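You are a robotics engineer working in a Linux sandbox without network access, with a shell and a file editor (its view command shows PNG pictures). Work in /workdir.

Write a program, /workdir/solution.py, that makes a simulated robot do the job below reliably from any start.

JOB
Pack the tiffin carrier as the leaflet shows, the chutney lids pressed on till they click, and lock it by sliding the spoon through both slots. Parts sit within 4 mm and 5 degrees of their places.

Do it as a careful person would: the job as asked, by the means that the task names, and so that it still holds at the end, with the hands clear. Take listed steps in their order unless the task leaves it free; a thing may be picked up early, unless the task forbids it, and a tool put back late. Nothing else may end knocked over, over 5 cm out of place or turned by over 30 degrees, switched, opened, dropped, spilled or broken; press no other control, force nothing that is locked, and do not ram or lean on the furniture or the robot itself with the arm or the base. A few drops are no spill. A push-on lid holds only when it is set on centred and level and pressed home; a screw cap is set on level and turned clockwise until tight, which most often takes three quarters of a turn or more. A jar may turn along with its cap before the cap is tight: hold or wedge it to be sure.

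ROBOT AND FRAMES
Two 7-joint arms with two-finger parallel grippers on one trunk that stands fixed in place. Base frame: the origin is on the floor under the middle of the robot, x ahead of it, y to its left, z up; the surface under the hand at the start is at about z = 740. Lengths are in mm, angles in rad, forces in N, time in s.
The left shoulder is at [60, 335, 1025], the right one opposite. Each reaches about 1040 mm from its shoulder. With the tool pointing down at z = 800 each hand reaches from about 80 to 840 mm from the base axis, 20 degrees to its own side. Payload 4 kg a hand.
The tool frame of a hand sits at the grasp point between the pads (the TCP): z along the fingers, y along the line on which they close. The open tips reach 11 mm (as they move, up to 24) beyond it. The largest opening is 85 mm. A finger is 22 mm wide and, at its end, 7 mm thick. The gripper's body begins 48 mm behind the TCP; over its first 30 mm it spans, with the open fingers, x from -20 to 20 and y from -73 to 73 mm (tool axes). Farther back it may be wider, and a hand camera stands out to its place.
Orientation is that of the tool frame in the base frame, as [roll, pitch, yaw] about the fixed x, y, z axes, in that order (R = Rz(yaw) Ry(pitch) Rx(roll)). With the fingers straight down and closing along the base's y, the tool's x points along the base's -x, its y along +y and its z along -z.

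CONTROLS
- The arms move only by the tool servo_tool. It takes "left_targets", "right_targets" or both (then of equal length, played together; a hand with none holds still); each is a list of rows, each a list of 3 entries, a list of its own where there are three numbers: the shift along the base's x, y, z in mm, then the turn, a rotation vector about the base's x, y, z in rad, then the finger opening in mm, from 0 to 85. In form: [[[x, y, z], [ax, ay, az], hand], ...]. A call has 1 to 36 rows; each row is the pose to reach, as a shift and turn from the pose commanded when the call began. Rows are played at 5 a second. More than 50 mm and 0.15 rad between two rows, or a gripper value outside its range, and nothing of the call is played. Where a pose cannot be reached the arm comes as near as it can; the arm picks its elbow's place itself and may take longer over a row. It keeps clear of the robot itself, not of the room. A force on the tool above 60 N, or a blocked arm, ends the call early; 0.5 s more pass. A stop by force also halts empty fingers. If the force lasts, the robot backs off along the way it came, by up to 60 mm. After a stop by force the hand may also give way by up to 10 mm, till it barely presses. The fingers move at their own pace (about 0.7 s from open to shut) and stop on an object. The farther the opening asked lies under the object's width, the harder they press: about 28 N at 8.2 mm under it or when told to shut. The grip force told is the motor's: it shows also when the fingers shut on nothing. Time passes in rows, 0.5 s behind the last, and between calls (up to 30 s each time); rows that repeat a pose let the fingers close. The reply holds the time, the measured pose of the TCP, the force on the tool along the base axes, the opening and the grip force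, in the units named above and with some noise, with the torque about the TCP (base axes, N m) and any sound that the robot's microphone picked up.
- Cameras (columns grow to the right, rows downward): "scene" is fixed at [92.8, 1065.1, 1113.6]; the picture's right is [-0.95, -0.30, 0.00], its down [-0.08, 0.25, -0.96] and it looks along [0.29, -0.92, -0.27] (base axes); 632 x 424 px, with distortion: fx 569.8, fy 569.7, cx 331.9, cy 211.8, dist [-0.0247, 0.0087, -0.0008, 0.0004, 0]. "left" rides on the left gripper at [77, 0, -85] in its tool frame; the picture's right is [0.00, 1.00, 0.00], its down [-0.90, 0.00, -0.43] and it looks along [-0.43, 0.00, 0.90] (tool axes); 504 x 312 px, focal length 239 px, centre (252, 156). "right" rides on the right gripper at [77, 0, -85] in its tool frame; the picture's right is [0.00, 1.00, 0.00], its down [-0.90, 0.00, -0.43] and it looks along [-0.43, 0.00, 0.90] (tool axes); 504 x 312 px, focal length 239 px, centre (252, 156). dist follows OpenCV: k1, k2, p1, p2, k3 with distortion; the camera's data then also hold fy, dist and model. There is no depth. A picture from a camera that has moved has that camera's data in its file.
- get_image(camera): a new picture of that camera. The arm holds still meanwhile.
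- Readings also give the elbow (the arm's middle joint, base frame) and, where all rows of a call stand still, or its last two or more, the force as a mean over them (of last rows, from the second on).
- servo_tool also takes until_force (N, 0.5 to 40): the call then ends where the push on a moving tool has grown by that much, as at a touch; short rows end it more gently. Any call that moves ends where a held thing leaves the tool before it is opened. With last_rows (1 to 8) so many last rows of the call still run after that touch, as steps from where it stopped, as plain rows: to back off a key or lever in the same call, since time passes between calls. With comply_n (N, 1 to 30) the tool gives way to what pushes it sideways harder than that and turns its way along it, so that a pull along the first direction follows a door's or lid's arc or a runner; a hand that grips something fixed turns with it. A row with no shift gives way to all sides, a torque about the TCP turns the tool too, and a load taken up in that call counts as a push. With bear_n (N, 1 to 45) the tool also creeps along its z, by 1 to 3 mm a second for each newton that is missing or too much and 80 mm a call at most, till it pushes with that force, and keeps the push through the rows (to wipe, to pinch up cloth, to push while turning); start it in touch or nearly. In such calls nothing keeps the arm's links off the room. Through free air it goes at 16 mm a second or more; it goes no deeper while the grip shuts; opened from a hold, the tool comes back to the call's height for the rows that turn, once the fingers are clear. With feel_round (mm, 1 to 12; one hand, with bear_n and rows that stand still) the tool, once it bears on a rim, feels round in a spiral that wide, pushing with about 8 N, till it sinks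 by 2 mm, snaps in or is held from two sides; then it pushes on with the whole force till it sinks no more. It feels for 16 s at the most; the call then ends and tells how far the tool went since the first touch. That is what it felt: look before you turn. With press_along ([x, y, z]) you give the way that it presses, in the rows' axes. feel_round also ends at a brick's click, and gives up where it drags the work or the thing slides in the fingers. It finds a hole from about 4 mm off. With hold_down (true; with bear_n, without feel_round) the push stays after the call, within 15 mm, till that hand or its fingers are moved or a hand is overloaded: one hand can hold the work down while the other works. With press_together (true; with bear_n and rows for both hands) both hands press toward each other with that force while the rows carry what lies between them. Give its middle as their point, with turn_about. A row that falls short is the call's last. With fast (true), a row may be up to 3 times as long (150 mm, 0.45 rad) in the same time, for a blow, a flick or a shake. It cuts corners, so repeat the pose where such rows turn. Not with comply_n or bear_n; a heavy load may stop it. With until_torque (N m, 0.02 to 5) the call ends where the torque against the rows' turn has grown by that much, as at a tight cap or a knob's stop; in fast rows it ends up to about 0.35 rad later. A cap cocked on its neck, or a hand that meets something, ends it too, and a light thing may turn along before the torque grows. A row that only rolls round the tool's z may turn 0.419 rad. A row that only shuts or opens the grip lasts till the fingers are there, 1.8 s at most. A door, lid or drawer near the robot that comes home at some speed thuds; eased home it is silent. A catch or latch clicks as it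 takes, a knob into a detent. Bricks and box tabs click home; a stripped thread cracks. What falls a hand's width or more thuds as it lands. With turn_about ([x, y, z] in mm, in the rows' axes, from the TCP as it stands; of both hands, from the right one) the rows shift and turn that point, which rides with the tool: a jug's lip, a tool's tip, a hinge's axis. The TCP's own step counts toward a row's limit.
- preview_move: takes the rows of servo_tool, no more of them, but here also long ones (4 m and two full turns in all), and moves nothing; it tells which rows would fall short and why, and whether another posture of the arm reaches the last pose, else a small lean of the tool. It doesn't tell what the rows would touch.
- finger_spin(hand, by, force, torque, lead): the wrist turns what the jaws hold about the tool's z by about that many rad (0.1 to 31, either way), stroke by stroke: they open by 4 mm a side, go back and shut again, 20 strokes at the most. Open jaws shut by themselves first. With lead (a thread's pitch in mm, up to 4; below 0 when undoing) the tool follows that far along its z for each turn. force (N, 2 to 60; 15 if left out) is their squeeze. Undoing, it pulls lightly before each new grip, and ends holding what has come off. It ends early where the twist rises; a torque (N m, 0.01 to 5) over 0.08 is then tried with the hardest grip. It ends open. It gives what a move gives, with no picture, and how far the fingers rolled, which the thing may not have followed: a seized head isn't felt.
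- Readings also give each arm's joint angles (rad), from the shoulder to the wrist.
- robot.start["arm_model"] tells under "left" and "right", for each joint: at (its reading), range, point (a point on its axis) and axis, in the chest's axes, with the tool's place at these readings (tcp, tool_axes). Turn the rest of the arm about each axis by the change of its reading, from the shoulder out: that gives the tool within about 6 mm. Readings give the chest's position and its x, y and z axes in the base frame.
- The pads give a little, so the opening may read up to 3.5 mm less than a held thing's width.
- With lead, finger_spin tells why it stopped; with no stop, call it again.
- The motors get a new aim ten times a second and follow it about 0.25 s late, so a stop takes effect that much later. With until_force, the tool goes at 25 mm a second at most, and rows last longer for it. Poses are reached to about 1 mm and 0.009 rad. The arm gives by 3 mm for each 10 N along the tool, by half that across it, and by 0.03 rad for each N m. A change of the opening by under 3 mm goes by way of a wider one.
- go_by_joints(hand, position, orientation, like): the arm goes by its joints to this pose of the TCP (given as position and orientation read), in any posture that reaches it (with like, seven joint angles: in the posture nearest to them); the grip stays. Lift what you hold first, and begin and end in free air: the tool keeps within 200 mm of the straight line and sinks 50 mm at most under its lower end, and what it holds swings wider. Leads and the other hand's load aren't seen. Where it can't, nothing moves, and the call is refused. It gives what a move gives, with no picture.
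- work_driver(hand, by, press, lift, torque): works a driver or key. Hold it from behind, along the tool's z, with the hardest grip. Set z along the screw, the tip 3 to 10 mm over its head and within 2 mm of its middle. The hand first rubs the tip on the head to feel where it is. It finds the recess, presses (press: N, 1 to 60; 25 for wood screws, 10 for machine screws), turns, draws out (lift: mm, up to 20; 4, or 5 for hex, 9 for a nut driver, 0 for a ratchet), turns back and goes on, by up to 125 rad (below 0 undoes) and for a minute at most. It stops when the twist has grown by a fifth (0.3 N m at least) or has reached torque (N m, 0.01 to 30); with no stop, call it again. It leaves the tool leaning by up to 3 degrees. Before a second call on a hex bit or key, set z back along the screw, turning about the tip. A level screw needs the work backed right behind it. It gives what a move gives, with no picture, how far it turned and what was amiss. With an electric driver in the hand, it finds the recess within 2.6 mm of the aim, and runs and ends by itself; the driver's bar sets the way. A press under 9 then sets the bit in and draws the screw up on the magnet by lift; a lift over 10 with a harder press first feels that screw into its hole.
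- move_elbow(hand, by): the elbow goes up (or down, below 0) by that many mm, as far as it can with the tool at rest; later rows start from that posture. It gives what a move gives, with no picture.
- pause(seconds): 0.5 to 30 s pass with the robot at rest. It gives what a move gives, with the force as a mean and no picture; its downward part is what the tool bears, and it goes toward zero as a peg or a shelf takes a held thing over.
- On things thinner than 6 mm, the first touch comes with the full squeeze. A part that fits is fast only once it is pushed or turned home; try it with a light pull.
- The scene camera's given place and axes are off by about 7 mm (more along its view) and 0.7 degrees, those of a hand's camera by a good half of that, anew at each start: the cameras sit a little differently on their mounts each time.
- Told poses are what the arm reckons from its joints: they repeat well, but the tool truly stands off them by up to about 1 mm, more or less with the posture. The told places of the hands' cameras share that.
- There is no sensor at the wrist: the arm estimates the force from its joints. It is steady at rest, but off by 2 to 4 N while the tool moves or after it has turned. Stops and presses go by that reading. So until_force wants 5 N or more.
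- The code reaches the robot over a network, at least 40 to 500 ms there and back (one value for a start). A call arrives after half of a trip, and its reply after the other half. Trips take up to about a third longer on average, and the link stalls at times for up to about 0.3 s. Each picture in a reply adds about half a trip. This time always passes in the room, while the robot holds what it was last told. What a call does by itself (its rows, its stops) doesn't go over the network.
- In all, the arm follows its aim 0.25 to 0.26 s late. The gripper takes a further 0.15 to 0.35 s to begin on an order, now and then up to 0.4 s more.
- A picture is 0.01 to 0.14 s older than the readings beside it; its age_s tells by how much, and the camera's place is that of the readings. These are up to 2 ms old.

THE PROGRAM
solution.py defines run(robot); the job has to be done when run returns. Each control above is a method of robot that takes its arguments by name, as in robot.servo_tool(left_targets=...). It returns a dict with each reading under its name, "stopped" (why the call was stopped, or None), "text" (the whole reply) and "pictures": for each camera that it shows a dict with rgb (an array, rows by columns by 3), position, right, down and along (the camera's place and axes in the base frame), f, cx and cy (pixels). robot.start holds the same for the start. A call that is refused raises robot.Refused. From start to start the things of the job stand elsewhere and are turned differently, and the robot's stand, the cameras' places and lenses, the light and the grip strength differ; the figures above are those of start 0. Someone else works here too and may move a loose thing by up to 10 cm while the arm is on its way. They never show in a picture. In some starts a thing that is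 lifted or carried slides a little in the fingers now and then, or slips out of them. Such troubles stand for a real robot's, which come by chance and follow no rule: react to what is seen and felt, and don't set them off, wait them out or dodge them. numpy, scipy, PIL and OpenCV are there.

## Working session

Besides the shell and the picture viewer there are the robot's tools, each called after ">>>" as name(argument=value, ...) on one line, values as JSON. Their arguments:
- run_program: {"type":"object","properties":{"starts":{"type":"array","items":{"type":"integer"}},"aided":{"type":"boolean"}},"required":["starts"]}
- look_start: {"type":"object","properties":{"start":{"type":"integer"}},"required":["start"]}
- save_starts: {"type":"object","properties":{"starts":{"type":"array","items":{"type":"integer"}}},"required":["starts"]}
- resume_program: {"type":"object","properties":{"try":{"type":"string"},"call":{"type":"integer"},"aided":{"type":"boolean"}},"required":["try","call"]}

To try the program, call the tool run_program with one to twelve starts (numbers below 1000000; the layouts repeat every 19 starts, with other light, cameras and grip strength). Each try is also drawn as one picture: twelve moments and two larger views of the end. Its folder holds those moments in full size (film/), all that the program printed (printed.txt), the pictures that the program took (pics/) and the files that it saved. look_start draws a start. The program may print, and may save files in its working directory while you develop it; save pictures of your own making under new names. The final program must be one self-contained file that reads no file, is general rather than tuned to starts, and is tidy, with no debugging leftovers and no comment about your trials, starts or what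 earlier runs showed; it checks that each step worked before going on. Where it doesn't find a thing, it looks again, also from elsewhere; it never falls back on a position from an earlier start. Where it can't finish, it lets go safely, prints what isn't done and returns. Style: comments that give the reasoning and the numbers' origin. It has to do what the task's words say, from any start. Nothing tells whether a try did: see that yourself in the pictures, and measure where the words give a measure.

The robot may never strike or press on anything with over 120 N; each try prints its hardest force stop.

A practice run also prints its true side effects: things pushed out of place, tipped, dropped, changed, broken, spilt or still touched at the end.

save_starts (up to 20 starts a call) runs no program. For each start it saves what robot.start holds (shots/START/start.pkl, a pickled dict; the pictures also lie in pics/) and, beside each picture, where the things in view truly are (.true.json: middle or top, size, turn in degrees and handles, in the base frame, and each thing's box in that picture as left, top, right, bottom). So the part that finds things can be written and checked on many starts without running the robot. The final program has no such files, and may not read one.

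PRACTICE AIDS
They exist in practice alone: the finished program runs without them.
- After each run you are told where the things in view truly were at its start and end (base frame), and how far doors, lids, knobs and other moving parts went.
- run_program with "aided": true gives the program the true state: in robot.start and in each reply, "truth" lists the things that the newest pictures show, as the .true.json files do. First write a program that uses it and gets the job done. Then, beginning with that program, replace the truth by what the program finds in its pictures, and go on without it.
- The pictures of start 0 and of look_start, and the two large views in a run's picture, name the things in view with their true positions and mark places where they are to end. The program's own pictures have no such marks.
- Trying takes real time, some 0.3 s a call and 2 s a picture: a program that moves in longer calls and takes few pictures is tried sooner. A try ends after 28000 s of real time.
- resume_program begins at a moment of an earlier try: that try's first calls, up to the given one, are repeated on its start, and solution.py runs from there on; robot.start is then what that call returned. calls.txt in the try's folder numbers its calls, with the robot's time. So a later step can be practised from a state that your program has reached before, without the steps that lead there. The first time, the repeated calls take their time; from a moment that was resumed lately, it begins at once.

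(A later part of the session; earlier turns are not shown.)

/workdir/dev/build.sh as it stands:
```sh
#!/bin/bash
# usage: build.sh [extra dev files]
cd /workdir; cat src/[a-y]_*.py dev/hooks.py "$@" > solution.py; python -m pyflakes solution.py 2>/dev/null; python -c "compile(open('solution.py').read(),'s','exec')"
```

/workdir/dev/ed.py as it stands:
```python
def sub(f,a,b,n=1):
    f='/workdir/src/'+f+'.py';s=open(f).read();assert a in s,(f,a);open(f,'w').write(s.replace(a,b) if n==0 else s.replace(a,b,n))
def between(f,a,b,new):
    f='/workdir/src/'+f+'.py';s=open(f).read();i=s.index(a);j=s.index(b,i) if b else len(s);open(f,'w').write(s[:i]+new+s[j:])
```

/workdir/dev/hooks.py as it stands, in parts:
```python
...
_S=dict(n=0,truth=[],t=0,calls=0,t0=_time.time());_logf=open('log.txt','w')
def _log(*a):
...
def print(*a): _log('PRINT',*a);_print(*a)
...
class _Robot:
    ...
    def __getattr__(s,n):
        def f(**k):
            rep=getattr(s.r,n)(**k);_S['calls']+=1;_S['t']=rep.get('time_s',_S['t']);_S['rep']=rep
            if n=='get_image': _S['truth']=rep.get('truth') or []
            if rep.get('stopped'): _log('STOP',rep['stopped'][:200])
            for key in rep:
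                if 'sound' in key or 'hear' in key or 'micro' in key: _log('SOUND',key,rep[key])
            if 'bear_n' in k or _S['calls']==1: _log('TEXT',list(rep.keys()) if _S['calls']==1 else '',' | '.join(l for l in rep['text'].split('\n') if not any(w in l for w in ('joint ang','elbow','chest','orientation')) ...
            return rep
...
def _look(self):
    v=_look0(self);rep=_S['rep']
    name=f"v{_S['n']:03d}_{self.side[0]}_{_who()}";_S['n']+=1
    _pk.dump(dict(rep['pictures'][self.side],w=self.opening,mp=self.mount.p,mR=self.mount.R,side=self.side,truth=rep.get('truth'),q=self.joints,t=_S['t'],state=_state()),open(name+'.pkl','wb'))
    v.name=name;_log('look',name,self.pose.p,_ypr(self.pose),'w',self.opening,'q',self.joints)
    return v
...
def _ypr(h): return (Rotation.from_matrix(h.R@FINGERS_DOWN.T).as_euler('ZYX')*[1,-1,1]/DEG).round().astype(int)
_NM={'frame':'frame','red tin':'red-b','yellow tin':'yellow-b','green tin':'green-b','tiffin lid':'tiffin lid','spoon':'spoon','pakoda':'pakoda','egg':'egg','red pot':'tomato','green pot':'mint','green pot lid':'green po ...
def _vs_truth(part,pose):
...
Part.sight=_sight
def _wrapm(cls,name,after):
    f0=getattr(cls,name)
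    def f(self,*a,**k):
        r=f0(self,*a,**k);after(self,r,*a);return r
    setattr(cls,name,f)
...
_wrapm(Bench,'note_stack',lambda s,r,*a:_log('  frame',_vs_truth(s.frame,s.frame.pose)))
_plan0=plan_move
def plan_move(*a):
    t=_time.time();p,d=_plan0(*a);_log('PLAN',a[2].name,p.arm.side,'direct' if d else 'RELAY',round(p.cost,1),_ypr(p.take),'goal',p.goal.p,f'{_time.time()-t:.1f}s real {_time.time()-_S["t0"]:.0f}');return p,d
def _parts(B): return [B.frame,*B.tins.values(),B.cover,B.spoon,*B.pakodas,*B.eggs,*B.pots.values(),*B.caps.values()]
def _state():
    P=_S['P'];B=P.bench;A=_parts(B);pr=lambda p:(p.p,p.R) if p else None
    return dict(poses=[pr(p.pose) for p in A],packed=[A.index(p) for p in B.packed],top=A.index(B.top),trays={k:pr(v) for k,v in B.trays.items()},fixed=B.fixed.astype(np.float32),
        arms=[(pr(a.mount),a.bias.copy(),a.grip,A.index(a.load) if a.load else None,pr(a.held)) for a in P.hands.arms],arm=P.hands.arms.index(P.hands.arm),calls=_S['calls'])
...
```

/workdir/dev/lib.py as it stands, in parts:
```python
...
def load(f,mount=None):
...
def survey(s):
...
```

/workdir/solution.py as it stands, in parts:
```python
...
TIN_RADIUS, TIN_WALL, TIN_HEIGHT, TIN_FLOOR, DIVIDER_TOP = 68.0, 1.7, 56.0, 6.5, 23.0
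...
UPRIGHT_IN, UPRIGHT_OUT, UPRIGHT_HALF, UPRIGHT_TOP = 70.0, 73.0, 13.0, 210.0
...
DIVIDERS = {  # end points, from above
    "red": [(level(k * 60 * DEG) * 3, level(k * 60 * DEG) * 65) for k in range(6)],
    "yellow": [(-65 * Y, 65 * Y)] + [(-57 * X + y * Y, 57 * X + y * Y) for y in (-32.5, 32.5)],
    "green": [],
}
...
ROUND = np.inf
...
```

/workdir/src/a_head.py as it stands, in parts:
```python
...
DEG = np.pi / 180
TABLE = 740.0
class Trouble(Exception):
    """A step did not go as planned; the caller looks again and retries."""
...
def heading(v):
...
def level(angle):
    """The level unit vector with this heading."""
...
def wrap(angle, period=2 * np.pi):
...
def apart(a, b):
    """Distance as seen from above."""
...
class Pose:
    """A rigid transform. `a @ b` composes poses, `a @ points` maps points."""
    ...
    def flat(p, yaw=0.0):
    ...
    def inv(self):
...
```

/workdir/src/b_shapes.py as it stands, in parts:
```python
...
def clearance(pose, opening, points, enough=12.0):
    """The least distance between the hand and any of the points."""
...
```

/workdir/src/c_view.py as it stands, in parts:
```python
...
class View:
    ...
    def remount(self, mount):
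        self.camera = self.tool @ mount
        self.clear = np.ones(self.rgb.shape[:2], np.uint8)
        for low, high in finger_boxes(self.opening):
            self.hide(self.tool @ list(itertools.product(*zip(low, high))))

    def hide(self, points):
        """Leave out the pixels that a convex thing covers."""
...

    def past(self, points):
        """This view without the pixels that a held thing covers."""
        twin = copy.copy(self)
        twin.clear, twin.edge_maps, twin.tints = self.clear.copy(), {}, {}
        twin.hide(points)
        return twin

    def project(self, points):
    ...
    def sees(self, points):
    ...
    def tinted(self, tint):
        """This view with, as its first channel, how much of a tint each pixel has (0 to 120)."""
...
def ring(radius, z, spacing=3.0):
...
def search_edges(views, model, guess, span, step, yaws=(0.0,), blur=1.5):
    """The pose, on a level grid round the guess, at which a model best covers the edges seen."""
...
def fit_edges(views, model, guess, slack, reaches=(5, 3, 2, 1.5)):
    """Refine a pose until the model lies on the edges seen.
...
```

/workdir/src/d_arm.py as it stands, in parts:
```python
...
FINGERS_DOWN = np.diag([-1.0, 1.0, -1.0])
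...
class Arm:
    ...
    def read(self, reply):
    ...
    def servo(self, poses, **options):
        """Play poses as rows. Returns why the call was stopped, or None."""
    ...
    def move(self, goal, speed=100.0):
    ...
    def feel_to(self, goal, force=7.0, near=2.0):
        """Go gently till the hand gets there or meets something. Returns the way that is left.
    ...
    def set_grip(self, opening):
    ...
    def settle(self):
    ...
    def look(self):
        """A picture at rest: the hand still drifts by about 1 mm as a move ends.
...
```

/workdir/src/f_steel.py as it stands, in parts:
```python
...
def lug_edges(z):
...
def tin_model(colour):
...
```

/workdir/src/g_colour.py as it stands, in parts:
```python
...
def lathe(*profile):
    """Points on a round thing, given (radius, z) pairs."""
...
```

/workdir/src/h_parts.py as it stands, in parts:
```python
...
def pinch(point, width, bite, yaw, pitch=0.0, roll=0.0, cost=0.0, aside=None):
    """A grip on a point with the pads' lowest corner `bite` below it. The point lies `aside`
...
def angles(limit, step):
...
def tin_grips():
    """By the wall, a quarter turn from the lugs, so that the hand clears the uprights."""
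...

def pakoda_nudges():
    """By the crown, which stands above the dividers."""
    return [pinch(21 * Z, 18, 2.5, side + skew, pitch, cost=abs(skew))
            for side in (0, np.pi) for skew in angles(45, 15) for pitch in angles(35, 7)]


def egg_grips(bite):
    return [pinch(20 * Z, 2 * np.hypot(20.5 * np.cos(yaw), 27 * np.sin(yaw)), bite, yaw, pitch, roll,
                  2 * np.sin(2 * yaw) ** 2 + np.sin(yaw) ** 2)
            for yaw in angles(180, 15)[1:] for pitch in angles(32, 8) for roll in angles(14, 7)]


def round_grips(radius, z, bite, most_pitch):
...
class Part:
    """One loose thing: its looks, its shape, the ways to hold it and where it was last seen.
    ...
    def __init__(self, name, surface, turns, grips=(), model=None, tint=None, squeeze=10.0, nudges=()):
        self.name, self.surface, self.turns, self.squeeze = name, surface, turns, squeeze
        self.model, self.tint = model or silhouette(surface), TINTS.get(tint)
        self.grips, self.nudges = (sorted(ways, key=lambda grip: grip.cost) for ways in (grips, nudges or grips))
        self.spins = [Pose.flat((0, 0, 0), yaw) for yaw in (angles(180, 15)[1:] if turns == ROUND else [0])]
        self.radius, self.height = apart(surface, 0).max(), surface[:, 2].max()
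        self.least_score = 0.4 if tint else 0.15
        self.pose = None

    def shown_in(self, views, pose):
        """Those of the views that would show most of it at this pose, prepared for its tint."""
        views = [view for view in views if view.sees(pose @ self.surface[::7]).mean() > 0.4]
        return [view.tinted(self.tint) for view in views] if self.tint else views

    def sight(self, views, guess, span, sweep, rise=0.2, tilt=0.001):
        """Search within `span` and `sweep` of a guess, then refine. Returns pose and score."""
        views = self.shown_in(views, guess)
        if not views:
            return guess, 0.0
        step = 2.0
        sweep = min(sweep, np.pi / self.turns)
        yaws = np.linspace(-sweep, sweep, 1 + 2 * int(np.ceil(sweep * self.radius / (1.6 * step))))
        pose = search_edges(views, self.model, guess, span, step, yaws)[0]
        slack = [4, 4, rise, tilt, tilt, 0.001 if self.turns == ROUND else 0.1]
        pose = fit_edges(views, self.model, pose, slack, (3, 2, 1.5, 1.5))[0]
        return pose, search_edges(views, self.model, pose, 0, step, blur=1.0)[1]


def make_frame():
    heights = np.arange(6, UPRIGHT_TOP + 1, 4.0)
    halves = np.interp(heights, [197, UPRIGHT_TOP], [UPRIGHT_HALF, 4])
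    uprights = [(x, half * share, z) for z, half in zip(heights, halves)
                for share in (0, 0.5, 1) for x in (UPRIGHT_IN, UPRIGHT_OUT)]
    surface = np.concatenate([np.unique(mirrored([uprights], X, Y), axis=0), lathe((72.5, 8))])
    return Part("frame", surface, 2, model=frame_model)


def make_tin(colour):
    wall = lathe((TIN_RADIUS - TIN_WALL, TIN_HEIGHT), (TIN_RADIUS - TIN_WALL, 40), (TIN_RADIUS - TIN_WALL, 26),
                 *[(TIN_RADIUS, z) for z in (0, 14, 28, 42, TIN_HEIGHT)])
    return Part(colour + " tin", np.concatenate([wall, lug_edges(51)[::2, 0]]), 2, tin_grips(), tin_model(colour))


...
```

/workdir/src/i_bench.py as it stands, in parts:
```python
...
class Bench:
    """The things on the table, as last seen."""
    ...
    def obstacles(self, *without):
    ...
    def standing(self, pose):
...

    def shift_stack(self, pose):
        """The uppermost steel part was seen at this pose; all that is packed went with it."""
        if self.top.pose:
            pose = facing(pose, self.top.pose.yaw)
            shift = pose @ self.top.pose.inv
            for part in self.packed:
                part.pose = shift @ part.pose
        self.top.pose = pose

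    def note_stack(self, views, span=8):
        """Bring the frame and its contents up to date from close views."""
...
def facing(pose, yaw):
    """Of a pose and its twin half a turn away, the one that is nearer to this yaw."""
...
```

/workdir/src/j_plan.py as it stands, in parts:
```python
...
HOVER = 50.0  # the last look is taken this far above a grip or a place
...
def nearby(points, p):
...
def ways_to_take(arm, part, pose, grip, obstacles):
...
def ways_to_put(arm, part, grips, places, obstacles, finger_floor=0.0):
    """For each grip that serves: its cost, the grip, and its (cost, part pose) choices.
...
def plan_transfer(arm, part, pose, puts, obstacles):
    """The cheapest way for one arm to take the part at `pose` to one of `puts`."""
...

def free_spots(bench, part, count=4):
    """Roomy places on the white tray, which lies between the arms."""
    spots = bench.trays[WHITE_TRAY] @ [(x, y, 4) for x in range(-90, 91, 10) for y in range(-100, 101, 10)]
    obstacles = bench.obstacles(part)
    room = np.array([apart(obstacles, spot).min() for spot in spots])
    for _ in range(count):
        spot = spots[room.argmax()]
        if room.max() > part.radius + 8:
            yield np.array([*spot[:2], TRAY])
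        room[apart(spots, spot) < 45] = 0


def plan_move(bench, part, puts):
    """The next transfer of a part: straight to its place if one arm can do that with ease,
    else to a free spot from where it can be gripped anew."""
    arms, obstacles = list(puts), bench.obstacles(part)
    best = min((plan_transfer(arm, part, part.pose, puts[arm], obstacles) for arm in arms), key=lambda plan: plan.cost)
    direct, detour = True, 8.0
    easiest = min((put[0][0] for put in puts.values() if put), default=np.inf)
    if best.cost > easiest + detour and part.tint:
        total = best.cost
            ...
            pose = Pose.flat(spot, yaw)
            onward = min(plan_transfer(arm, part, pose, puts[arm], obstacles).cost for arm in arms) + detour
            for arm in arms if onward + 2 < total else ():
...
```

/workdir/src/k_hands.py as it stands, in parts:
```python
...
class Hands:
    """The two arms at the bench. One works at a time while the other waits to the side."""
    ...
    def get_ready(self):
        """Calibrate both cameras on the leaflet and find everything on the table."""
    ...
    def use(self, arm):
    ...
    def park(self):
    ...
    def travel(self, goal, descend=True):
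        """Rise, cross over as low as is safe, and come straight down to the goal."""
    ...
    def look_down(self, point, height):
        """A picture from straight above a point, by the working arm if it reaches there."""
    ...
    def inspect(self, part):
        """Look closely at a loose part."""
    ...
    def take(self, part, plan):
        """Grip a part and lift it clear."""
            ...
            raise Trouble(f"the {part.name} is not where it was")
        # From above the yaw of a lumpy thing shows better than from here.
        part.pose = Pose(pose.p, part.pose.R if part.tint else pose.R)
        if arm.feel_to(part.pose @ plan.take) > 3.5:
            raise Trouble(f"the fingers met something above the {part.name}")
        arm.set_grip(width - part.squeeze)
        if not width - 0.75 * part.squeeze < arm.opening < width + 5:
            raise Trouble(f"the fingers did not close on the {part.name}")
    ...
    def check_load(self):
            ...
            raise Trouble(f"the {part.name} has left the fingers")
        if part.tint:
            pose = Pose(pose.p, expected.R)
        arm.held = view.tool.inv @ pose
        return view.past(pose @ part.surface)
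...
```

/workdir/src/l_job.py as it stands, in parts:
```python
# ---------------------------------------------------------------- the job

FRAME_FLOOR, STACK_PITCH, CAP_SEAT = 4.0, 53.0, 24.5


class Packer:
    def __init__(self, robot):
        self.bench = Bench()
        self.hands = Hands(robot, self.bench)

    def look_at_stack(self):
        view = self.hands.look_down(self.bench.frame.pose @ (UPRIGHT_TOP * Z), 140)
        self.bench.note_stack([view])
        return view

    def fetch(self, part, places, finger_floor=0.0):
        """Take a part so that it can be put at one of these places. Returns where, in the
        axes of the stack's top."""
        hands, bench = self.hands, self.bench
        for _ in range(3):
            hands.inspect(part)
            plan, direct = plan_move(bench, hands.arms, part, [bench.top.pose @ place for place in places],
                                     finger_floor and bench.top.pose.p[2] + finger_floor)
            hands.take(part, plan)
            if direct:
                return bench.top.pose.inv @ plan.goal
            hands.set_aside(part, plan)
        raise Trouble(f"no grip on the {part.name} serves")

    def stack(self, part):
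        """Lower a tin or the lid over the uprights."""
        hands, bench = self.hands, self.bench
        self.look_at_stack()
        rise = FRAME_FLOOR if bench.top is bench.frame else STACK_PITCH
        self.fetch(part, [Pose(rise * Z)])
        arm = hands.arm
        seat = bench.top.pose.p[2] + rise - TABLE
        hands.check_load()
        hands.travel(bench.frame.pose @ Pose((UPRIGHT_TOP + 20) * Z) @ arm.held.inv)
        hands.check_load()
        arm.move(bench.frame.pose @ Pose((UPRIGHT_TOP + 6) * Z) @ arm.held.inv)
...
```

```bash
cd /workdir && python - <<'E'
exec(open('dev/ed.py').read())
between('h_parts','    wall = lathe((TIN_RADIUS - TIN_WALL','    return Part(colour + " tin"','''    wall = lathe(*[(TIN_BORE, z) for z in (26, 36, 46, TIN_HEIGHT)],
                 *[(TIN_RADIUS, z) for z in (0, 14, 28, 42, TIN_HEIGHT)])
''')
between('h_parts','        self.pose = None\n','\n\ndef make_frame','''        self.pose = None
        self.places = None  # once it is in a tin: the poses that it may have there, in the tin's axes

    def shown_in(self, views, pose):
        """Those of the views that would show most of it at this pose, prepared for its tint."""
        views = [view for view in views if view.sees(pose @ self.surface[::7]).mean() > 0.4]
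        return [view.tinted(self.tint) for view in views] if self.tint else views

    def sight(self, views, guess, span, sweep, rise=0.2, tilt=0.001):
        """Search within `span` and `sweep` of a guess, then refine. Returns pose and score."""
        views = self.shown_in(views, guess)
        if not views:
            return guess, 0.0
        step = 2.0
        sweep = min(sweep, np.pi / self.turns)
        yaws = np.linspace(-sweep, sweep, 1 + 2 * int(np.ceil(sweep * self.radius / (1.6 * step))))
        pose = search_edges(views, self.model, guess, span, step, yaws)[0]
        slack = [4, 4, rise, tilt, tilt, 0.001 if self.turns == ROUND else 0.1]
        pose = fit_edges(views, self.model, pose, slack, (3, 2, 1.5, 1.5))[0]
        return pose, search_edges(views, self.model, pose, 0, step, blur=1.0)[1]

    def sight_held(self, view, guess):
        """Like `sight`, between the fingers. They shade a coloured part, so its plain edges count too."""
        if not self.tint:
            return self.sight([view], guess, 4, 0.0, 2, 0.05)
        views = [view, view.tinted(self.tint)]
        pose = search_edges(views, self.model, guess, 6, 1.0)[0]
        pose = fit_edges(views, self.model, pose, [4, 4, 0.2, 0.001, 0.001, 0.001], (3, 2, 1.5))[0]
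        return pose, search_edges(views, self.model, pose, 0, 1.0, blur=1.0)[1]
''')
between('k_hands','        # From above the yaw','        if arm.feel_to(part.pose','''        part.pose = Pose.flat(pose.p, pose.yaw + wrap(part.pose.yaw - pose.yaw) / 2)
''')
between('k_hands','        if not width - 0.75',None,'''        if not arm.grip + 1.5 < arm.opening < width + 5:
            raise Trouble(f"the fingers did not close on the {part.name}")
        arm.load, arm.held = part, plan.take.inv
        arm.move(arm.pose + HOVER * Z, 60)

    def check_load(self):
        """See how the part sits in the fingers now; it may have slid. Returns the view past it."""
        arm, part = self.arm, self.arm.load
        view = arm.look()
        pose, score = part.sight_held(view, view.tool @ arm.held)
        if score < 0.12:
            raise Trouble(f"the {part.name} has shifted in the fingers")
        arm.held = view.tool.inv @ pose
        if part.tint:
            arm.held.p[1] = 0
        return view.past(pose @ part.surface)

    def let_go(self, wider=7.0):
        arm = self.arm
        arm.load.pose = arm.pose @ arm.held
        arm.load = arm.held = None
        arm.set_grip(arm.opening + wider)
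        arm.move(arm.pose + HOVER * Z, 50)

    def set_down(self, pose):
        arm = self.arm
        self.travel(pose @ arm.held.inv + HOVER * Z)
        arm.feel_to(pose @ arm.held.inv, near=6)
        self.let_go(10)

    def nudge(self, part, plan):
        """Pinch a part lightly and slide it to where the plan has it."""
        self.use(plan.arm)
        arm = plan.arm
        self.travel(part.pose @ plan.take + HOVER * Z, descend=False)
        arm.set_grip(plan.grip.width + 7)
        arm.move(part.pose @ plan.take + HOVER * Z, 70)
        goal = self.bench.top.pose.inv @ plan.goal
        self.bench.note_stack([arm.look()], 4)
        if arm.feel_to(part.pose @ plan.take) < 3.5:
            arm.set_grip(plan.grip.width - 5)
            arm.feel_to(Pose([*(self.bench.top.pose @ goal).p[:2], part.pose.p[2]],
                             (self.bench.top.pose @ goal).R) @ plan.take)
            arm.set_grip(plan.grip.width + 7)
        arm.move(arm.pose + HOVER * Z, 50)

    def get_clear(self):
        """After trouble: set a held part back where it came from, and draw the hand up."""
        arm = self.arm
        arm.settle()
        if arm.load and arm.opening > arm.grip + 1.5:
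            self.set_down(arm.load.pose)
        else:
            arm.load = arm.held = None
            arm.set_grip(max(arm.grip, arm.opening + 4))
            arm.move(arm.pose + HOVER * Z, 50)


''')
sub('k_hands','''        if part.tint:
            arm.held.p[1] = 0
''','')
sub('i_bench','''    def shift_stack(''','''    def note_packed(self, part):
        self.loose.remove(part)
        self.packed.append(part)

    def shift_stack(''')
sub('c_view','''    def past(self, points):
        """This view without the pixels that a held thing covers."""
        twin = copy.copy(self)
        twin.clear, twin.edge_maps, twin.tints = self.clear.copy(), {}, {}
        twin.hide(points)
        return twin
''','''    def only(self, clear):
        twin = copy.copy(self)
        twin.clear, twin.edge_maps, twin.tints = self.clear & clear, {}, {}
        return twin

    def past(self, points):
        """This view without the pixels that a held thing covers."""
        return self.only(1 - self.covered(points))

    def through(self, points):
        """What this view shows through an opening."""
        return self.only(self.covered(points))
''')
between('c_view','            self.hide(self.tool','    def only','''            self.clear &= 1 - self.covered(self.tool @ list(itertools.product(*zip(low, high))))

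    def covered(self, points):
        """A mask of the pixels that a convex thing covers."""
        hull = cv2.convexHull(np.clip(self.project(points), -9999, 9999).round().astype(np.int32))
        return cv2.polylines(cv2.fillConvexPoly(np.zeros_like(self.clear), hull, 1), [hull], True, 1, 3)

''')
open('src/l_job.py','w').write('''# ---------------------------------------------------------------- the job

FRAME_FLOOR, STACK_PITCH, CAP_SEAT = 6.0, 52.0, 24.5


class Packer:
    def __init__(self, robot):
        self.robot = robot
        self.bench = Bench()
        self.hands = Hands(robot, self.bench)

    def look_at_stack(self):
        view = self.hands.look_down(self.bench.frame.pose @ (UPRIGHT_TOP * Z), 140)
        self.bench.note_stack([view])
        return view

    def ways_in(self, part, grips, places):
        """For each arm, the ways to put a part at one of these places on the stack's top."""
        top = self.bench.top
        finger_floor = top.pose.p[2] + DIVIDER_TOP + 1.5 if part.tint else 0
        return {arm: ways_to_put(arm, part, grips, [top.pose @ place for place in places],
                                 self.bench.obstacles(part), finger_floor) for arm in self.hands.arms}

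    def fetch(self, parts, places):
        """Take the handiest of like parts so that it can be put at one of these places.
        Returns it, and where to let go of it in the axes of the stack's top."""
        hands, bench = self.hands, self.bench
        parts = [part for part in parts if part in bench.loose]
        if not all(part.pose for part in parts):
            raise Trouble(f"a {parts[0].name} is not to be seen")
        puts = self.ways_in(parts[0], parts[0].grips, places)
        part = min(parts, key=lambda part: best_transfer(part, part.pose, puts, bench.obstacles(part)).cost)
        for _ in range(3):
            hands.inspect(part)
            plan, direct = plan_move(bench, part, puts)
            hands.take(part, plan)
            if direct:
                return part, bench.top.pose.inv @ plan.goal
            hands.set_down(plan.goal)
            part.pose = bench.standing(part.pose)
        raise Trouble(f"no grip on the {part.name} serves")

    def stack(self, part):
        """Lower a tin or the lid over the uprights."""
        hands, bench = self.hands, self.bench
        self.look_at_stack()
        rise = FRAME_FLOOR if bench.top is bench.frame else STACK_PITCH
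        self.fetch([part], [Pose(rise * Z)])
        arm = hands.arm
        seat = bench.top.pose.p[2] + rise - TABLE
        hands.check_load()
        hands.travel(bench.frame.pose @ Pose((UPRIGHT_TOP + 20) * Z) @ arm.held.inv)
        hands.check_load()
        arm.move(bench.frame.pose @ Pose((UPRIGHT_TOP + 6) * Z) @ arm.held.inv)
        arm.settle()
        left = arm.feel_to(bench.frame.pose @ Pose((seat - 4) * Z) @ arm.held.inv, near=7)
        if left > 10:
            raise Trouble(f"the {part.name} caught {left:.0f} mm above its seat")
        hands.let_go(12)
        bench.note_packed(part)
        bench.top = part
        part.pose = bench.frame.pose @ Pose(seat * Z)

    def lower_in(self, parts, places):
        """Bring one of like parts down into the uppermost tin. Returns it, and how far short it stopped."""
        hands, bench = self.hands, self.bench
        part, place = self.fetch(parts, places)
        arm = hands.arm
        hands.travel(bench.top.pose @ place @ arm.held.inv + HOVER * Z, descend=False)
        bench.note_stack([hands.check_load()])
        hand = bench.top.pose @ place @ arm.held.inv
        arm.move(Pose([*hand.p[:2], arm.pose.p[2]], hand.R))
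        arm.move(hand + HOVER * Z, 70)
        bench.note_stack([hands.check_load()], 4)
        hand = bench.top.pose @ place @ arm.held.inv
        arm.move(hand + (HOVER - 5) * Z)
        return part, arm.feel_to(hand)

    def fill(self, wanted):
        """Fill the uppermost tin; `wanted` lists like parts, and the places for one of them."""
        self.true_up(wanted, [])
        for parts, places in wanted:
            if not any(part.places is places for part in parts):
                part, left = self.lower_in(parts, places)
                if left > 4:
                    raise Trouble(f"the {part.name} caught {left:.0f} mm above its place")
                self.hands.let_go()
                self.bench.note_packed(part)
                part.places = places
                self.true_up(wanted, [self.hands.arm.look()])

    def true_up(self, wanted, views):
        """See that all in the uppermost tin sits in its place, and nudge what doesn't."""
        hands, bench = self.hands, self.bench
        parts = [part for parts, places in wanted for part in parts if part.places is places]
        for tries in range(4):
            if views:
                bench.note_stack(views, 4)
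            seen_at = bench.top.pose
            views = [self.look_at_stack()] + views
            for view in views[1:]:
                view.camera = bench.top.pose @ seen_at.inv @ view.camera
            views = [view.through(bench.top.pose @ ring(TIN_BORE, TIN_HEIGHT)[:, 0]) for view in views]
            errors = {}
            for part in parts:
                guess = Pose.flat([*part.pose.p[:2], (bench.top.pose @ part.places[0]).p[2]], part.pose.yaw)
                pose, score = part.sight(views, guess, 10, 0.3)
                if score < 0.2:
                    raise Trouble(f"a {part.name} is not in its place")
                part.pose = pose
                misses = [(bench.top.pose @ place).inv @ pose for place in part.places]
                errors[part] = min(max(apart(miss.p, 0) / 2.4, abs(miss.yaw) / (5 * DEG) * (part is bench.packed[-1] and part.turns == 1)) for miss in misses)
            part = max(errors, key=errors.get, default=None)
            if not part or errors[part] < 1 or tries == 3:
                return
            plan = best_transfer(part, part.pose, self.ways_in(part, part.nudges, part.places), bench.obstacles(part))
            if plan.cost == np.inf:
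                print("no nudge")
                return
            hands.nudge(part, plan)
            part.pose = plan.goal
            views = [hands.arm.look()]

    def close_pot(self, colour):
        hands, bench = self.hands, self.bench
        cap, pot = bench.caps[colour], bench.pots[colour]
        place = Pose(bench.top.pose.inv @ pot.pose.p + CAP_SEAT * Z)
        self.lower_in([cap], [place])
        arm = hands.arm
        for force in (10, 20, 30, 40):
            arm.servo([arm.pose] * 10, bear_n=force)
            if "click" in arm.reply["text"]:
                break
        arm.servo([arm.pose] * 10, bear_n=3)
        hands.let_go()
        bench.note_packed(cap)
        arm.look()
        self.look_at_stack()

    def attempt(self, step, *arguments):
        """Do a step; after trouble, look at the whole table anew and go on from what is there."""
        for tries in range(5):
            try:
                if tries:
                    self.hands.get_clear()
                    self.hands.survey(25 * (tries % 3 - 1))
                return step(*arguments)
            except (Trouble, self.robot.Refused) as trouble:
                print(trouble)
        raise Trouble("gave up")

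    def steps(self):
        bench = self.bench
        sectors = [[Pose.flat(43 * level(angle) + TIN_FLOOR * Z, angle + flip) for flip in (0, np.pi)]
                   for angle in np.array([30, 150, 210, 330, 90, 270]) * DEG]
        return [(self.stack, bench.tins["red"]),
                (self.fill, [(bench.pakodas, places) for places in sectors]),
                (self.stack, bench.tins["yellow"]),
                (self.fill, [(bench.eggs, [Pose.flat((x, 0, TIN_FLOOR), np.pi / 2)]) for x in (-25, 25)]),
                (self.stack, bench.tins["green"]),
                (self.fill, [([pot], [Pose((x, 0, TIN_FLOOR))]) for x, pot in zip((-32, 32), bench.pots.values())]),
                (self.close_pot, "green"), (self.close_pot, "red"), (self.stack, bench.cover)]

    def pack(self):
        bench = self.bench
        self.hands.get_ready()
        bench.frame.pose = facing(bench.frame.pose, heading(self.hands.right.shoulder - bench.frame.pose.p))
        for step in self.steps():
            self.attempt(*step)
        self.look_at_stack()
        self.hands.park()


def run(robot):
    Packer(robot).pack()
''')
sub('j_plan','''def free_spots(''','''def best_transfer(part, pose, puts, obstacles):
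    return min((plan_transfer(arm, part, pose, puts[arm], obstacles) for arm in puts), key=lambda plan: plan.cost)


def free_spots(''')
sub('j_plan','min((plan_transfer(arm, part, part.pose, puts[arm], obstacles) for arm in arms), key=lambda plan: plan.cost)','best_transfer(part, part.pose, puts, obstacles)')
sub('j_plan','min(plan_transfer(arm, part, pose, puts[arm], obstacles).cost for arm in arms) + detour','best_transfer(part, pose, puts, obstacles).cost + detour')
sub('i_bench','''        if self.top.pose:
            pose = facing(pose, self.top.pose.yaw)
''','''        pose = Pose.flat([*pose.p[:2], self.top.pose.p[2] if self.top.pose else TABLE], pose.yaw)
        if self.top.pose:
            pose = facing(pose, self.top.pose.yaw)
''')
E
cat > dev/t13.py <<'E'
exec(open('/workdir/dev/lib.py').read())
class FR:
    start={f'{s}_{k}':v for s in('left','right') for k,v in dict(orientation=[3.14,0,0],position=[0,0,0],grip_width=85,wrist_force=[0,0,0]).items()}
for s in('left','right'): FR.start[s+'_joint angles']=[0]*7
def packer(s):
    P=Packer(FR);B=P.bench;d=pickle.load(open(f'tmp/bench{s}.pkl','rb'))
    for p,q in zip(B.loose+B.packed,d['parts']): p.pose=Pose(*q) if q else None
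    B.fixed=d['fixed'];B.trays={k:Pose(*v) for k,v in d['trays'].items()};return P
def ypr(h):
    return (Rotation.from_matrix(h.R@FINGERS_DOWN.T).as_euler('ZYX')*[1,-1,1]/DEG).round().astype(int)
if __name__=='__main__':
  for s in map(int,sys.argv[1:]):
    P=packer(s);B=P.bench
    for step,arg in P.steps():
        if step==P.stack: W=[([arg],[Pose((FRAME_FLOOR if B.top is B.frame else STACK_PITCH)*Z)])]
        elif step==P.fill: W=arg
        elif step==P.close_pot: W=[([B.caps[arg]],[Pose(B.top.pose.inv@B.pots[arg].pose.p+CAP_SEAT*Z)])]
        else: continue
        for parts,places in W:
            t0=time.time();parts=[p for p in parts if p in B.loose];puts=P.ways_in(parts[0],parts[0].grips,places)
            part=min(parts,key=lambda part:best_transfer(part,part.pose,puts,B.obstacles(part)).cost)
            for it in range(3):
                try: plan,direct=plan_move(B,part,puts)
                except Trouble as e: print(s,e,round(time.time()-t0,1));break
                O=B.obstacles(part)
                if plan.cost>4 or not direct: print(s,part.name,plan.arm.side,'' if direct else 'RELAY',round(plan.cost,1),ypr(plan.take),'drop %.1f'%(plan.goal.p[2]-(B.top.pose@places[0]).p[2]),'clear %.1f %.1f'%tuple(clearance(p@plan.take,plan.grip.width+5,O) for p in (part.pose,plan.goal)),'%.1fs'%(time.time()-t0))
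                part.pose=plan.goal
                if direct: break
            part.pose=B.top.pose@places[0];B.note_packed(part)
            if part.turns==1:
                plan=best_transfer(part,part.pose,P.ways_in(part,part.nudges,places),B.obstacles(part))
                if plan.cost>8: print('   nudge',round(plan.cost,1),plan.take and ypr(plan.take))
            if step==P.stack: B.top=part
E
python dev/t13.py 0 27 & python dev/t13.py 24 29 > tmp/o2; wait; cat tmp/o2
```

```text
0 pakoda left  17.7 [16 28  0] drop 16.0 clear 12.0 5.2 3.8s
   nudge 27.1 [15 35  0]
0 pakoda left  17.8 [-16  28   0] drop 16.0 clear 12.0 5.2 4.2s
   nudge 27.1 [-15  35   0]
0 pakoda left  19.4 [16 28  0] drop 16.0 clear 9.2 5.2 3.9s
   nudge 27.2 [15 35  0]
0 pakoda right  18.0 [-172  -21    0] drop 16.0 clear 6.1 3.4 4.3s
   nudge 27.2 [-15  35   0]
0 pakoda left  18.0 [-8  0  0] drop 16.0 clear 3.6 4.3 4.5s
0 pakoda left  30.7 [180  42   0] drop 16.0 clear 2.5 3.0 28.7s
0 egg right  9.5 [-105    0   -7] drop 9.6 clear 12.0 6.2 3.2s
   nudge 10.0 [-75   0   7]
0 egg left  10.0 [75  0 -7] drop 9.6 clear 12.0 6.2 3.6s
   nudge 10.0 [75  0 -7]
27 pakoda right  14.6 [180 -21   0] drop 16.0 clear 9.8 5.0 3.4s
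   nudge 27.1 [15 35  0]
27 pakoda left  14.3 [  0 -21   0] drop 16.1 clear 10.6 5.0 3.3s
   nudge 27.0 [-15  35   0]
27 pakoda left  16.7 [172 -21   0] drop 16.0 clear 8.6 3.4 4.1s
   nudge 27.2 [15 35  0]
27 pakoda right  16.3 [180 -21   0] drop 16.0 clear 8.2 3.9 4.3s
   nudge 27.2 [-15  35   0]
27 pakoda left  11.7 [0 0 0] drop 16.1 clear 12.0 4.4 4.0s
27 pakoda left  20.3 [0 7 0] drop 16.0 clear 2.4 4.9 5.3s
27 egg right  9.5 [-75   0   7] drop 9.6 clear 12.0 6.2 4.0s
   nudge 10.0 [-75   0   7]
27 egg right  11.9 [105   0   7] drop 9.6 clear 6.5 6.2 4.6s
   nudge 10.0 [75  0 -7]
24 pakoda left  14.6 [  0 -21   0] drop 16.0 clear 12.0 5.0 2.0s
   nudge 44.8 [180 -21   0]
24 pakoda left  14.3 [  0 -21   0] drop 16.0 clear 12.0 5.0 3.0s
   nudge 44.9 [180 -21   0]
24 pakoda left  18.0 [16 28  0] drop 16.0 clear 12.0 5.2 2.5s
   nudge 27.2 [15 35  0]
24 pakoda right  17.0 [172 -28   0] drop 16.0 clear 12.0 3.7 3.0s
   nudge 27.2 [165 -35   0]
24 pakoda left  14.3 [180  -7   0] drop 16.0 clear 5.4 4.9 2.3s
24 pakoda left RELAY 4.4 [90  0  0] drop -8.1 clear 7.1 12.0 33.0s
24 pakoda left  11.6 [180   0   0] drop 16.0 clear 12.0 4.3 33.0s
24 egg left  9.8 [-75   0   7] drop 9.6 clear 12.0 6.2 2.7s
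   nudge 10.0 [-75   0   7]
24 egg left  18.3 [75  0 -7] drop 9.6 clear 2.4 6.2 3.6s
   nudge 10.0 [75  0 -7]
24 red pot left  4.7 [90 -8  0] drop 3.5 clear 12.0 6.6 0.5s
29 pakoda left  14.0 [180 -21   0] drop 16.0 clear 12.0 5.0 1.6s
   nudge 27.2 [-165  -35    0]
29 pakoda right  13.9 [  0 -21   0] drop 16.1 clear 12.0 5.0 2.3s
   nudge 27.0 [-15  35   0]
29 pakoda left  18.1 [-164   28    0] drop 16.0 clear 12.0 5.2 1.6s
   nudge inf None
29 pakoda left  17.0 [  8 -21   0] drop 16.0 clear 7.5 3.4 2.4s
   nudge 27.2 [-15  35   0]
29 pakoda left RELAY 3.2 [45  0  0] drop -8.0 clear 10.9 12.0 27.5s
29 pakoda left  11.9 [180   0   0] drop 16.0 clear 12.0 4.3 27.5s
29 pakoda left  28.9 [ 0 -7  0] drop 16.0 clear 1.6 3.0 47.7s
29 egg left  14.0 [120   0  -7] drop 9.5 clear 9.0 3.5 2.5s
   nudge 10.0 [-75   0   7]
29 egg left RELAY 2.7 [  0 -16   0] drop -60.0 clear 6.6 12.0 35.8s
29 egg left  9.2 [75  0 -7] drop 9.6 clear 12.0 6.2 35.8s
   nudge 10.0 [75  0 -7]
```

```bash
cd /workdir && python - <<'E'
exec(open('dev/ed.py').read())
between('h_parts','def pakoda_nudges','def egg_grips','''def pakoda_nudges():
    """By the crown, which stands above the dividers. The pads' lower edges meet the dome."""
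    def width(pitch, aside):
        edge = 18.5 + (11 - np.sign(pitch) * aside) * abs(np.sin(pitch))
        return 30 * np.sqrt(1 - edge ** 2 / (24 ** 2 + (17 * np.tan(pitch)) ** 2))

    return [pinch(21 * Z, width(pitch, aside), 2.5, side + skew, pitch, aside=aside,
                  cost=abs(skew) + abs(aside - 8 * pitch) / 2)
            for side in (0, np.pi) for skew in angles(30, 15) for pitch in angles(35, 7) for aside in (-3, 0, 3)]


''')
sub('h_parts','''    return Part(colour + " tin", np.concatenate([wall, lug_edges(51)[::2, 0]]), 2, tin_grips(), tin_model(colour))
''','''    tin = Part(colour + " tin", np.concatenate([wall, lug_edges(51)[::2, 0]]), 2, tin_grips(), tin_model(colour))
    tin.finger_floor = DIVIDER_TOP + 1.5 if DIVIDERS[colour] else 0.0
    return tin
''')
sub('h_parts','''        self.pose = None
''','''        self.finger_floor = 0.0  # of a tin: how deep the fingers may go in it
        self.pose = None
''')
sub('l_job','top.pose.p[2] + DIVIDER_TOP + 1.5 if part.tint else 0','top.pose.p[2] + top.finger_floor')
between('j_plan','def plan_move',None,'''def easy_grips(arm, part, obstacles, count=20):
    obstacles = nearby(obstacles, part.pose.p)
    costs = [grip.cost + min(cost for cost, _ in ways_to_take(arm, part, part.pose, grip, obstacles))
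             for grip in part.grips]
    return [part.grips[k] for k in sorted(np.argsort(costs)[:count]) if costs[k] < np.inf]


def plan_move(bench, part, puts):
    """The next transfer of a part: straight to its place if one arm can do that with ease,
    else to a free spot from where it can be gripped anew."""
    obstacles = bench.obstacles(part)
    best = best_transfer(part, part.pose, puts, obstacles)
    direct, detour = True, 6.0
    easiest = min((put[0][0] for put in puts.values() if put), default=np.inf)
    if best.cost > easiest + detour and part.tint:
        total = best.cost
        grips = {arm: easy_grips(arm, part, obstacles) for arm in puts}
        yaws = [0] if part.turns == ROUND else angles(180, 45)[1:]
        for spot, yaw in itertools.product(free_spots(bench, part), yaws):
            pose = Pose.flat(spot, yaw)
            aside = {arm: ways_to_put(arm, part, grips[arm], [pose], obstacles) for arm in puts}
            plan = best_transfer(part, part.pose, aside, obstacles)
            if plan.cost + detour + easiest < total - 0.5:
                cost = plan.cost + detour + best_transfer(part, pose, puts, obstacles).cost
                if cost < total:
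                    best, total, direct = plan, cost, False
    if best.cost == np.inf:
        raise Trouble(f"no way to grip and place the {part.name}")
    return best, direct


''')
import glob,json,pickle
L=[]
for s in range(19):
    T=[]
    for f in glob.glob(f'shots/{s}/pics/*.true.json'):
        d=json.load(open(f));T+=d if isinstance(d,list) else d.get('things',[])
    fr=[t for t in T if 'frame' in t['name']]
    L.append([*fr[0]['centre'][:2],fr[0]['yaw']] if fr else None)
print(L)
open('dev/layouts.py','w').write('''_LAY=np.array(%r)
def _layout(B): return int(apart(_LAY,B.frame.pose.p).argmin())
'''%L)
E
cat > dev/x2.py <<'E'
_steps0=Packer.steps
def _steps(self):
    S=_steps0(self);k=_layout(self.bench);_log('LAYOUT',k)
    return [S[i] for i in {0:(0,1),1:(0,2,3,4,8),2:(0,2,4,5,6,7,8)}[k%3]]
Packer.steps=_steps
E
python - <<'E'
s=open('/workdir/dev/hooks.py').read()
s=s.replace("_log('PLAN',a[2].name","_log('PLAN',a[1].name")
s=s.replace("def _wrapm(",'''_held0=Part.sight_held
def _held(self,view,guess):
    pose,score=_held0(self,view,guess)
    if self.tint: _log('  held',self.name,f'{score:.2f} moved',pose.p-guess.p,_vs_truth(self,pose))
    return pose,score
Part.sight_held=_held
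def _rel():
    B=_S['P'].bench;T=_S['truth'];top=[t for t in T if _NM[B.top.name] in t['name']]
    if not top: return
    F=facing(Pose.flat(top[0]['centre'],top[0]['yaw']*DEG),B.top.pose.yaw);out=[]
    for p in B.packed[B.packed.index(B.top)+1:]:
        Q=[t for t in T if _NM[p.name] in t['name'] and apart(p.pose.p,t['centre'])<20]
        if Q and p.places:
            m=min(((F@q).inv@Pose.flat(Q[0]['centre'],Q[0]['yaw']*DEG) for q in p.places),key=lambda m:abs(m.yaw))
            out.append(f"({m.p[0]:.1f},{m.p[1]:.1f} {m.yaw/DEG:.0f}d z{Q[0]['centre'][2]:.0f} t{Q[0]['tilt']})")
    _log('REL',B.top.name,top[0]['centre'],top[0]['yaw'],top[0]['tilt'],*out)
def _wrapm(''')
s=s.replace("_plan0=plan_move","_wrapm(Packer,'look_at_stack',lambda s,r,*a:_rel())\n_wrapm(Hands,'nudge',lambda s,r,*a:_log('NUDGED',a[0].name,a[1].goal.p-a[0].pose.p,round(wrap(a[1].goal.yaw-a[0].pose.yaw)/DEG,1),_ypr(a[1].take),round(a[1].cost,1)))\n_plan0=plan_move")
s=s.replace("            if n=='get_image'","            if n=='move_elbow': _log('ELBOW',np.array(rep[k['hand']+'_joint angles']))\n            if n=='get_image'")
s=s.replace("return dict(poses=","return dict(places=[p.places and [pr(q) for q in p.places] for p in A],poses=")
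s=s.replace("_ypr(self.pose),'w',self.opening,'q',self.joints)","_ypr(self.pose),'w',self.opening,'q3',self.joints[2].round(1))")
open('/workdir/dev/hooks.py','w').write(s)
E
python dev/t13.py 29 | head -14; dev/build.sh dev/layouts.py dev/x2.py
```

```text
[[383.0, 121.0, 9.0], [488.0, 157.0, -94.0], [459.0, 270.0, -90.0], [513.0, 226.0, -101.0], [420.0, 116.0, -91.0], [573.0, 219.0, -94.0], [558.0, 176.0, -95.0], [463.0, 228.0, -90.0], [505.0, 52.0, -90.0], [406.0, 211.0, -96.0], [491.0, 220.0, 111.0], [411.0, 108.0, -80.0], [401.0, 154.0, 0.0], [412.0, 180.0, -91.0], [455.0, 216.0, -87.0], [527.0, 162.0, -87.0], [357.0, 70.0, 78.0], [480.0, 153.0, -85.0], [490.0, 54.0, -93.0]]
29 pakoda left  14.0 [180 -21   0] drop 16.0 clear 12.0 5.0 1.7s
29 pakoda right  13.9 [  0 -21   0] drop 16.1 clear 12.0 5.0 2.5s
29 pakoda left  18.1 [-164   28    0] drop 16.0 clear 12.0 5.2 1.6s
   nudge 11.5 [15 28  0]
29 pakoda left  17.0 [  8 -21   0] drop 16.0 clear 7.5 3.4 2.4s
29 pakoda left RELAY 3.2 [45  0  0] drop -8.0 clear 10.9 12.0 4.9s
29 pakoda left  11.9 [180   0   0] drop 16.0 clear 12.0 4.3 4.9s
29 pakoda left  28.9 [ 0 -7  0] drop 16.0 clear 1.6 3.0 6.2s
29 egg left  14.0 [120   0  -7] drop 9.5 clear 9.0 3.5 2.9s
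   nudge 10.0 [-75   0   7]
29 egg right RELAY 2.5 [180  16   0] drop -60.0 clear 6.6 12.0 5.9s
29 egg left  9.5 [75  0 -7] drop 9.6 clear 12.0 6.2 6.0s
   nudge 10.0 [75  0 -7]
```

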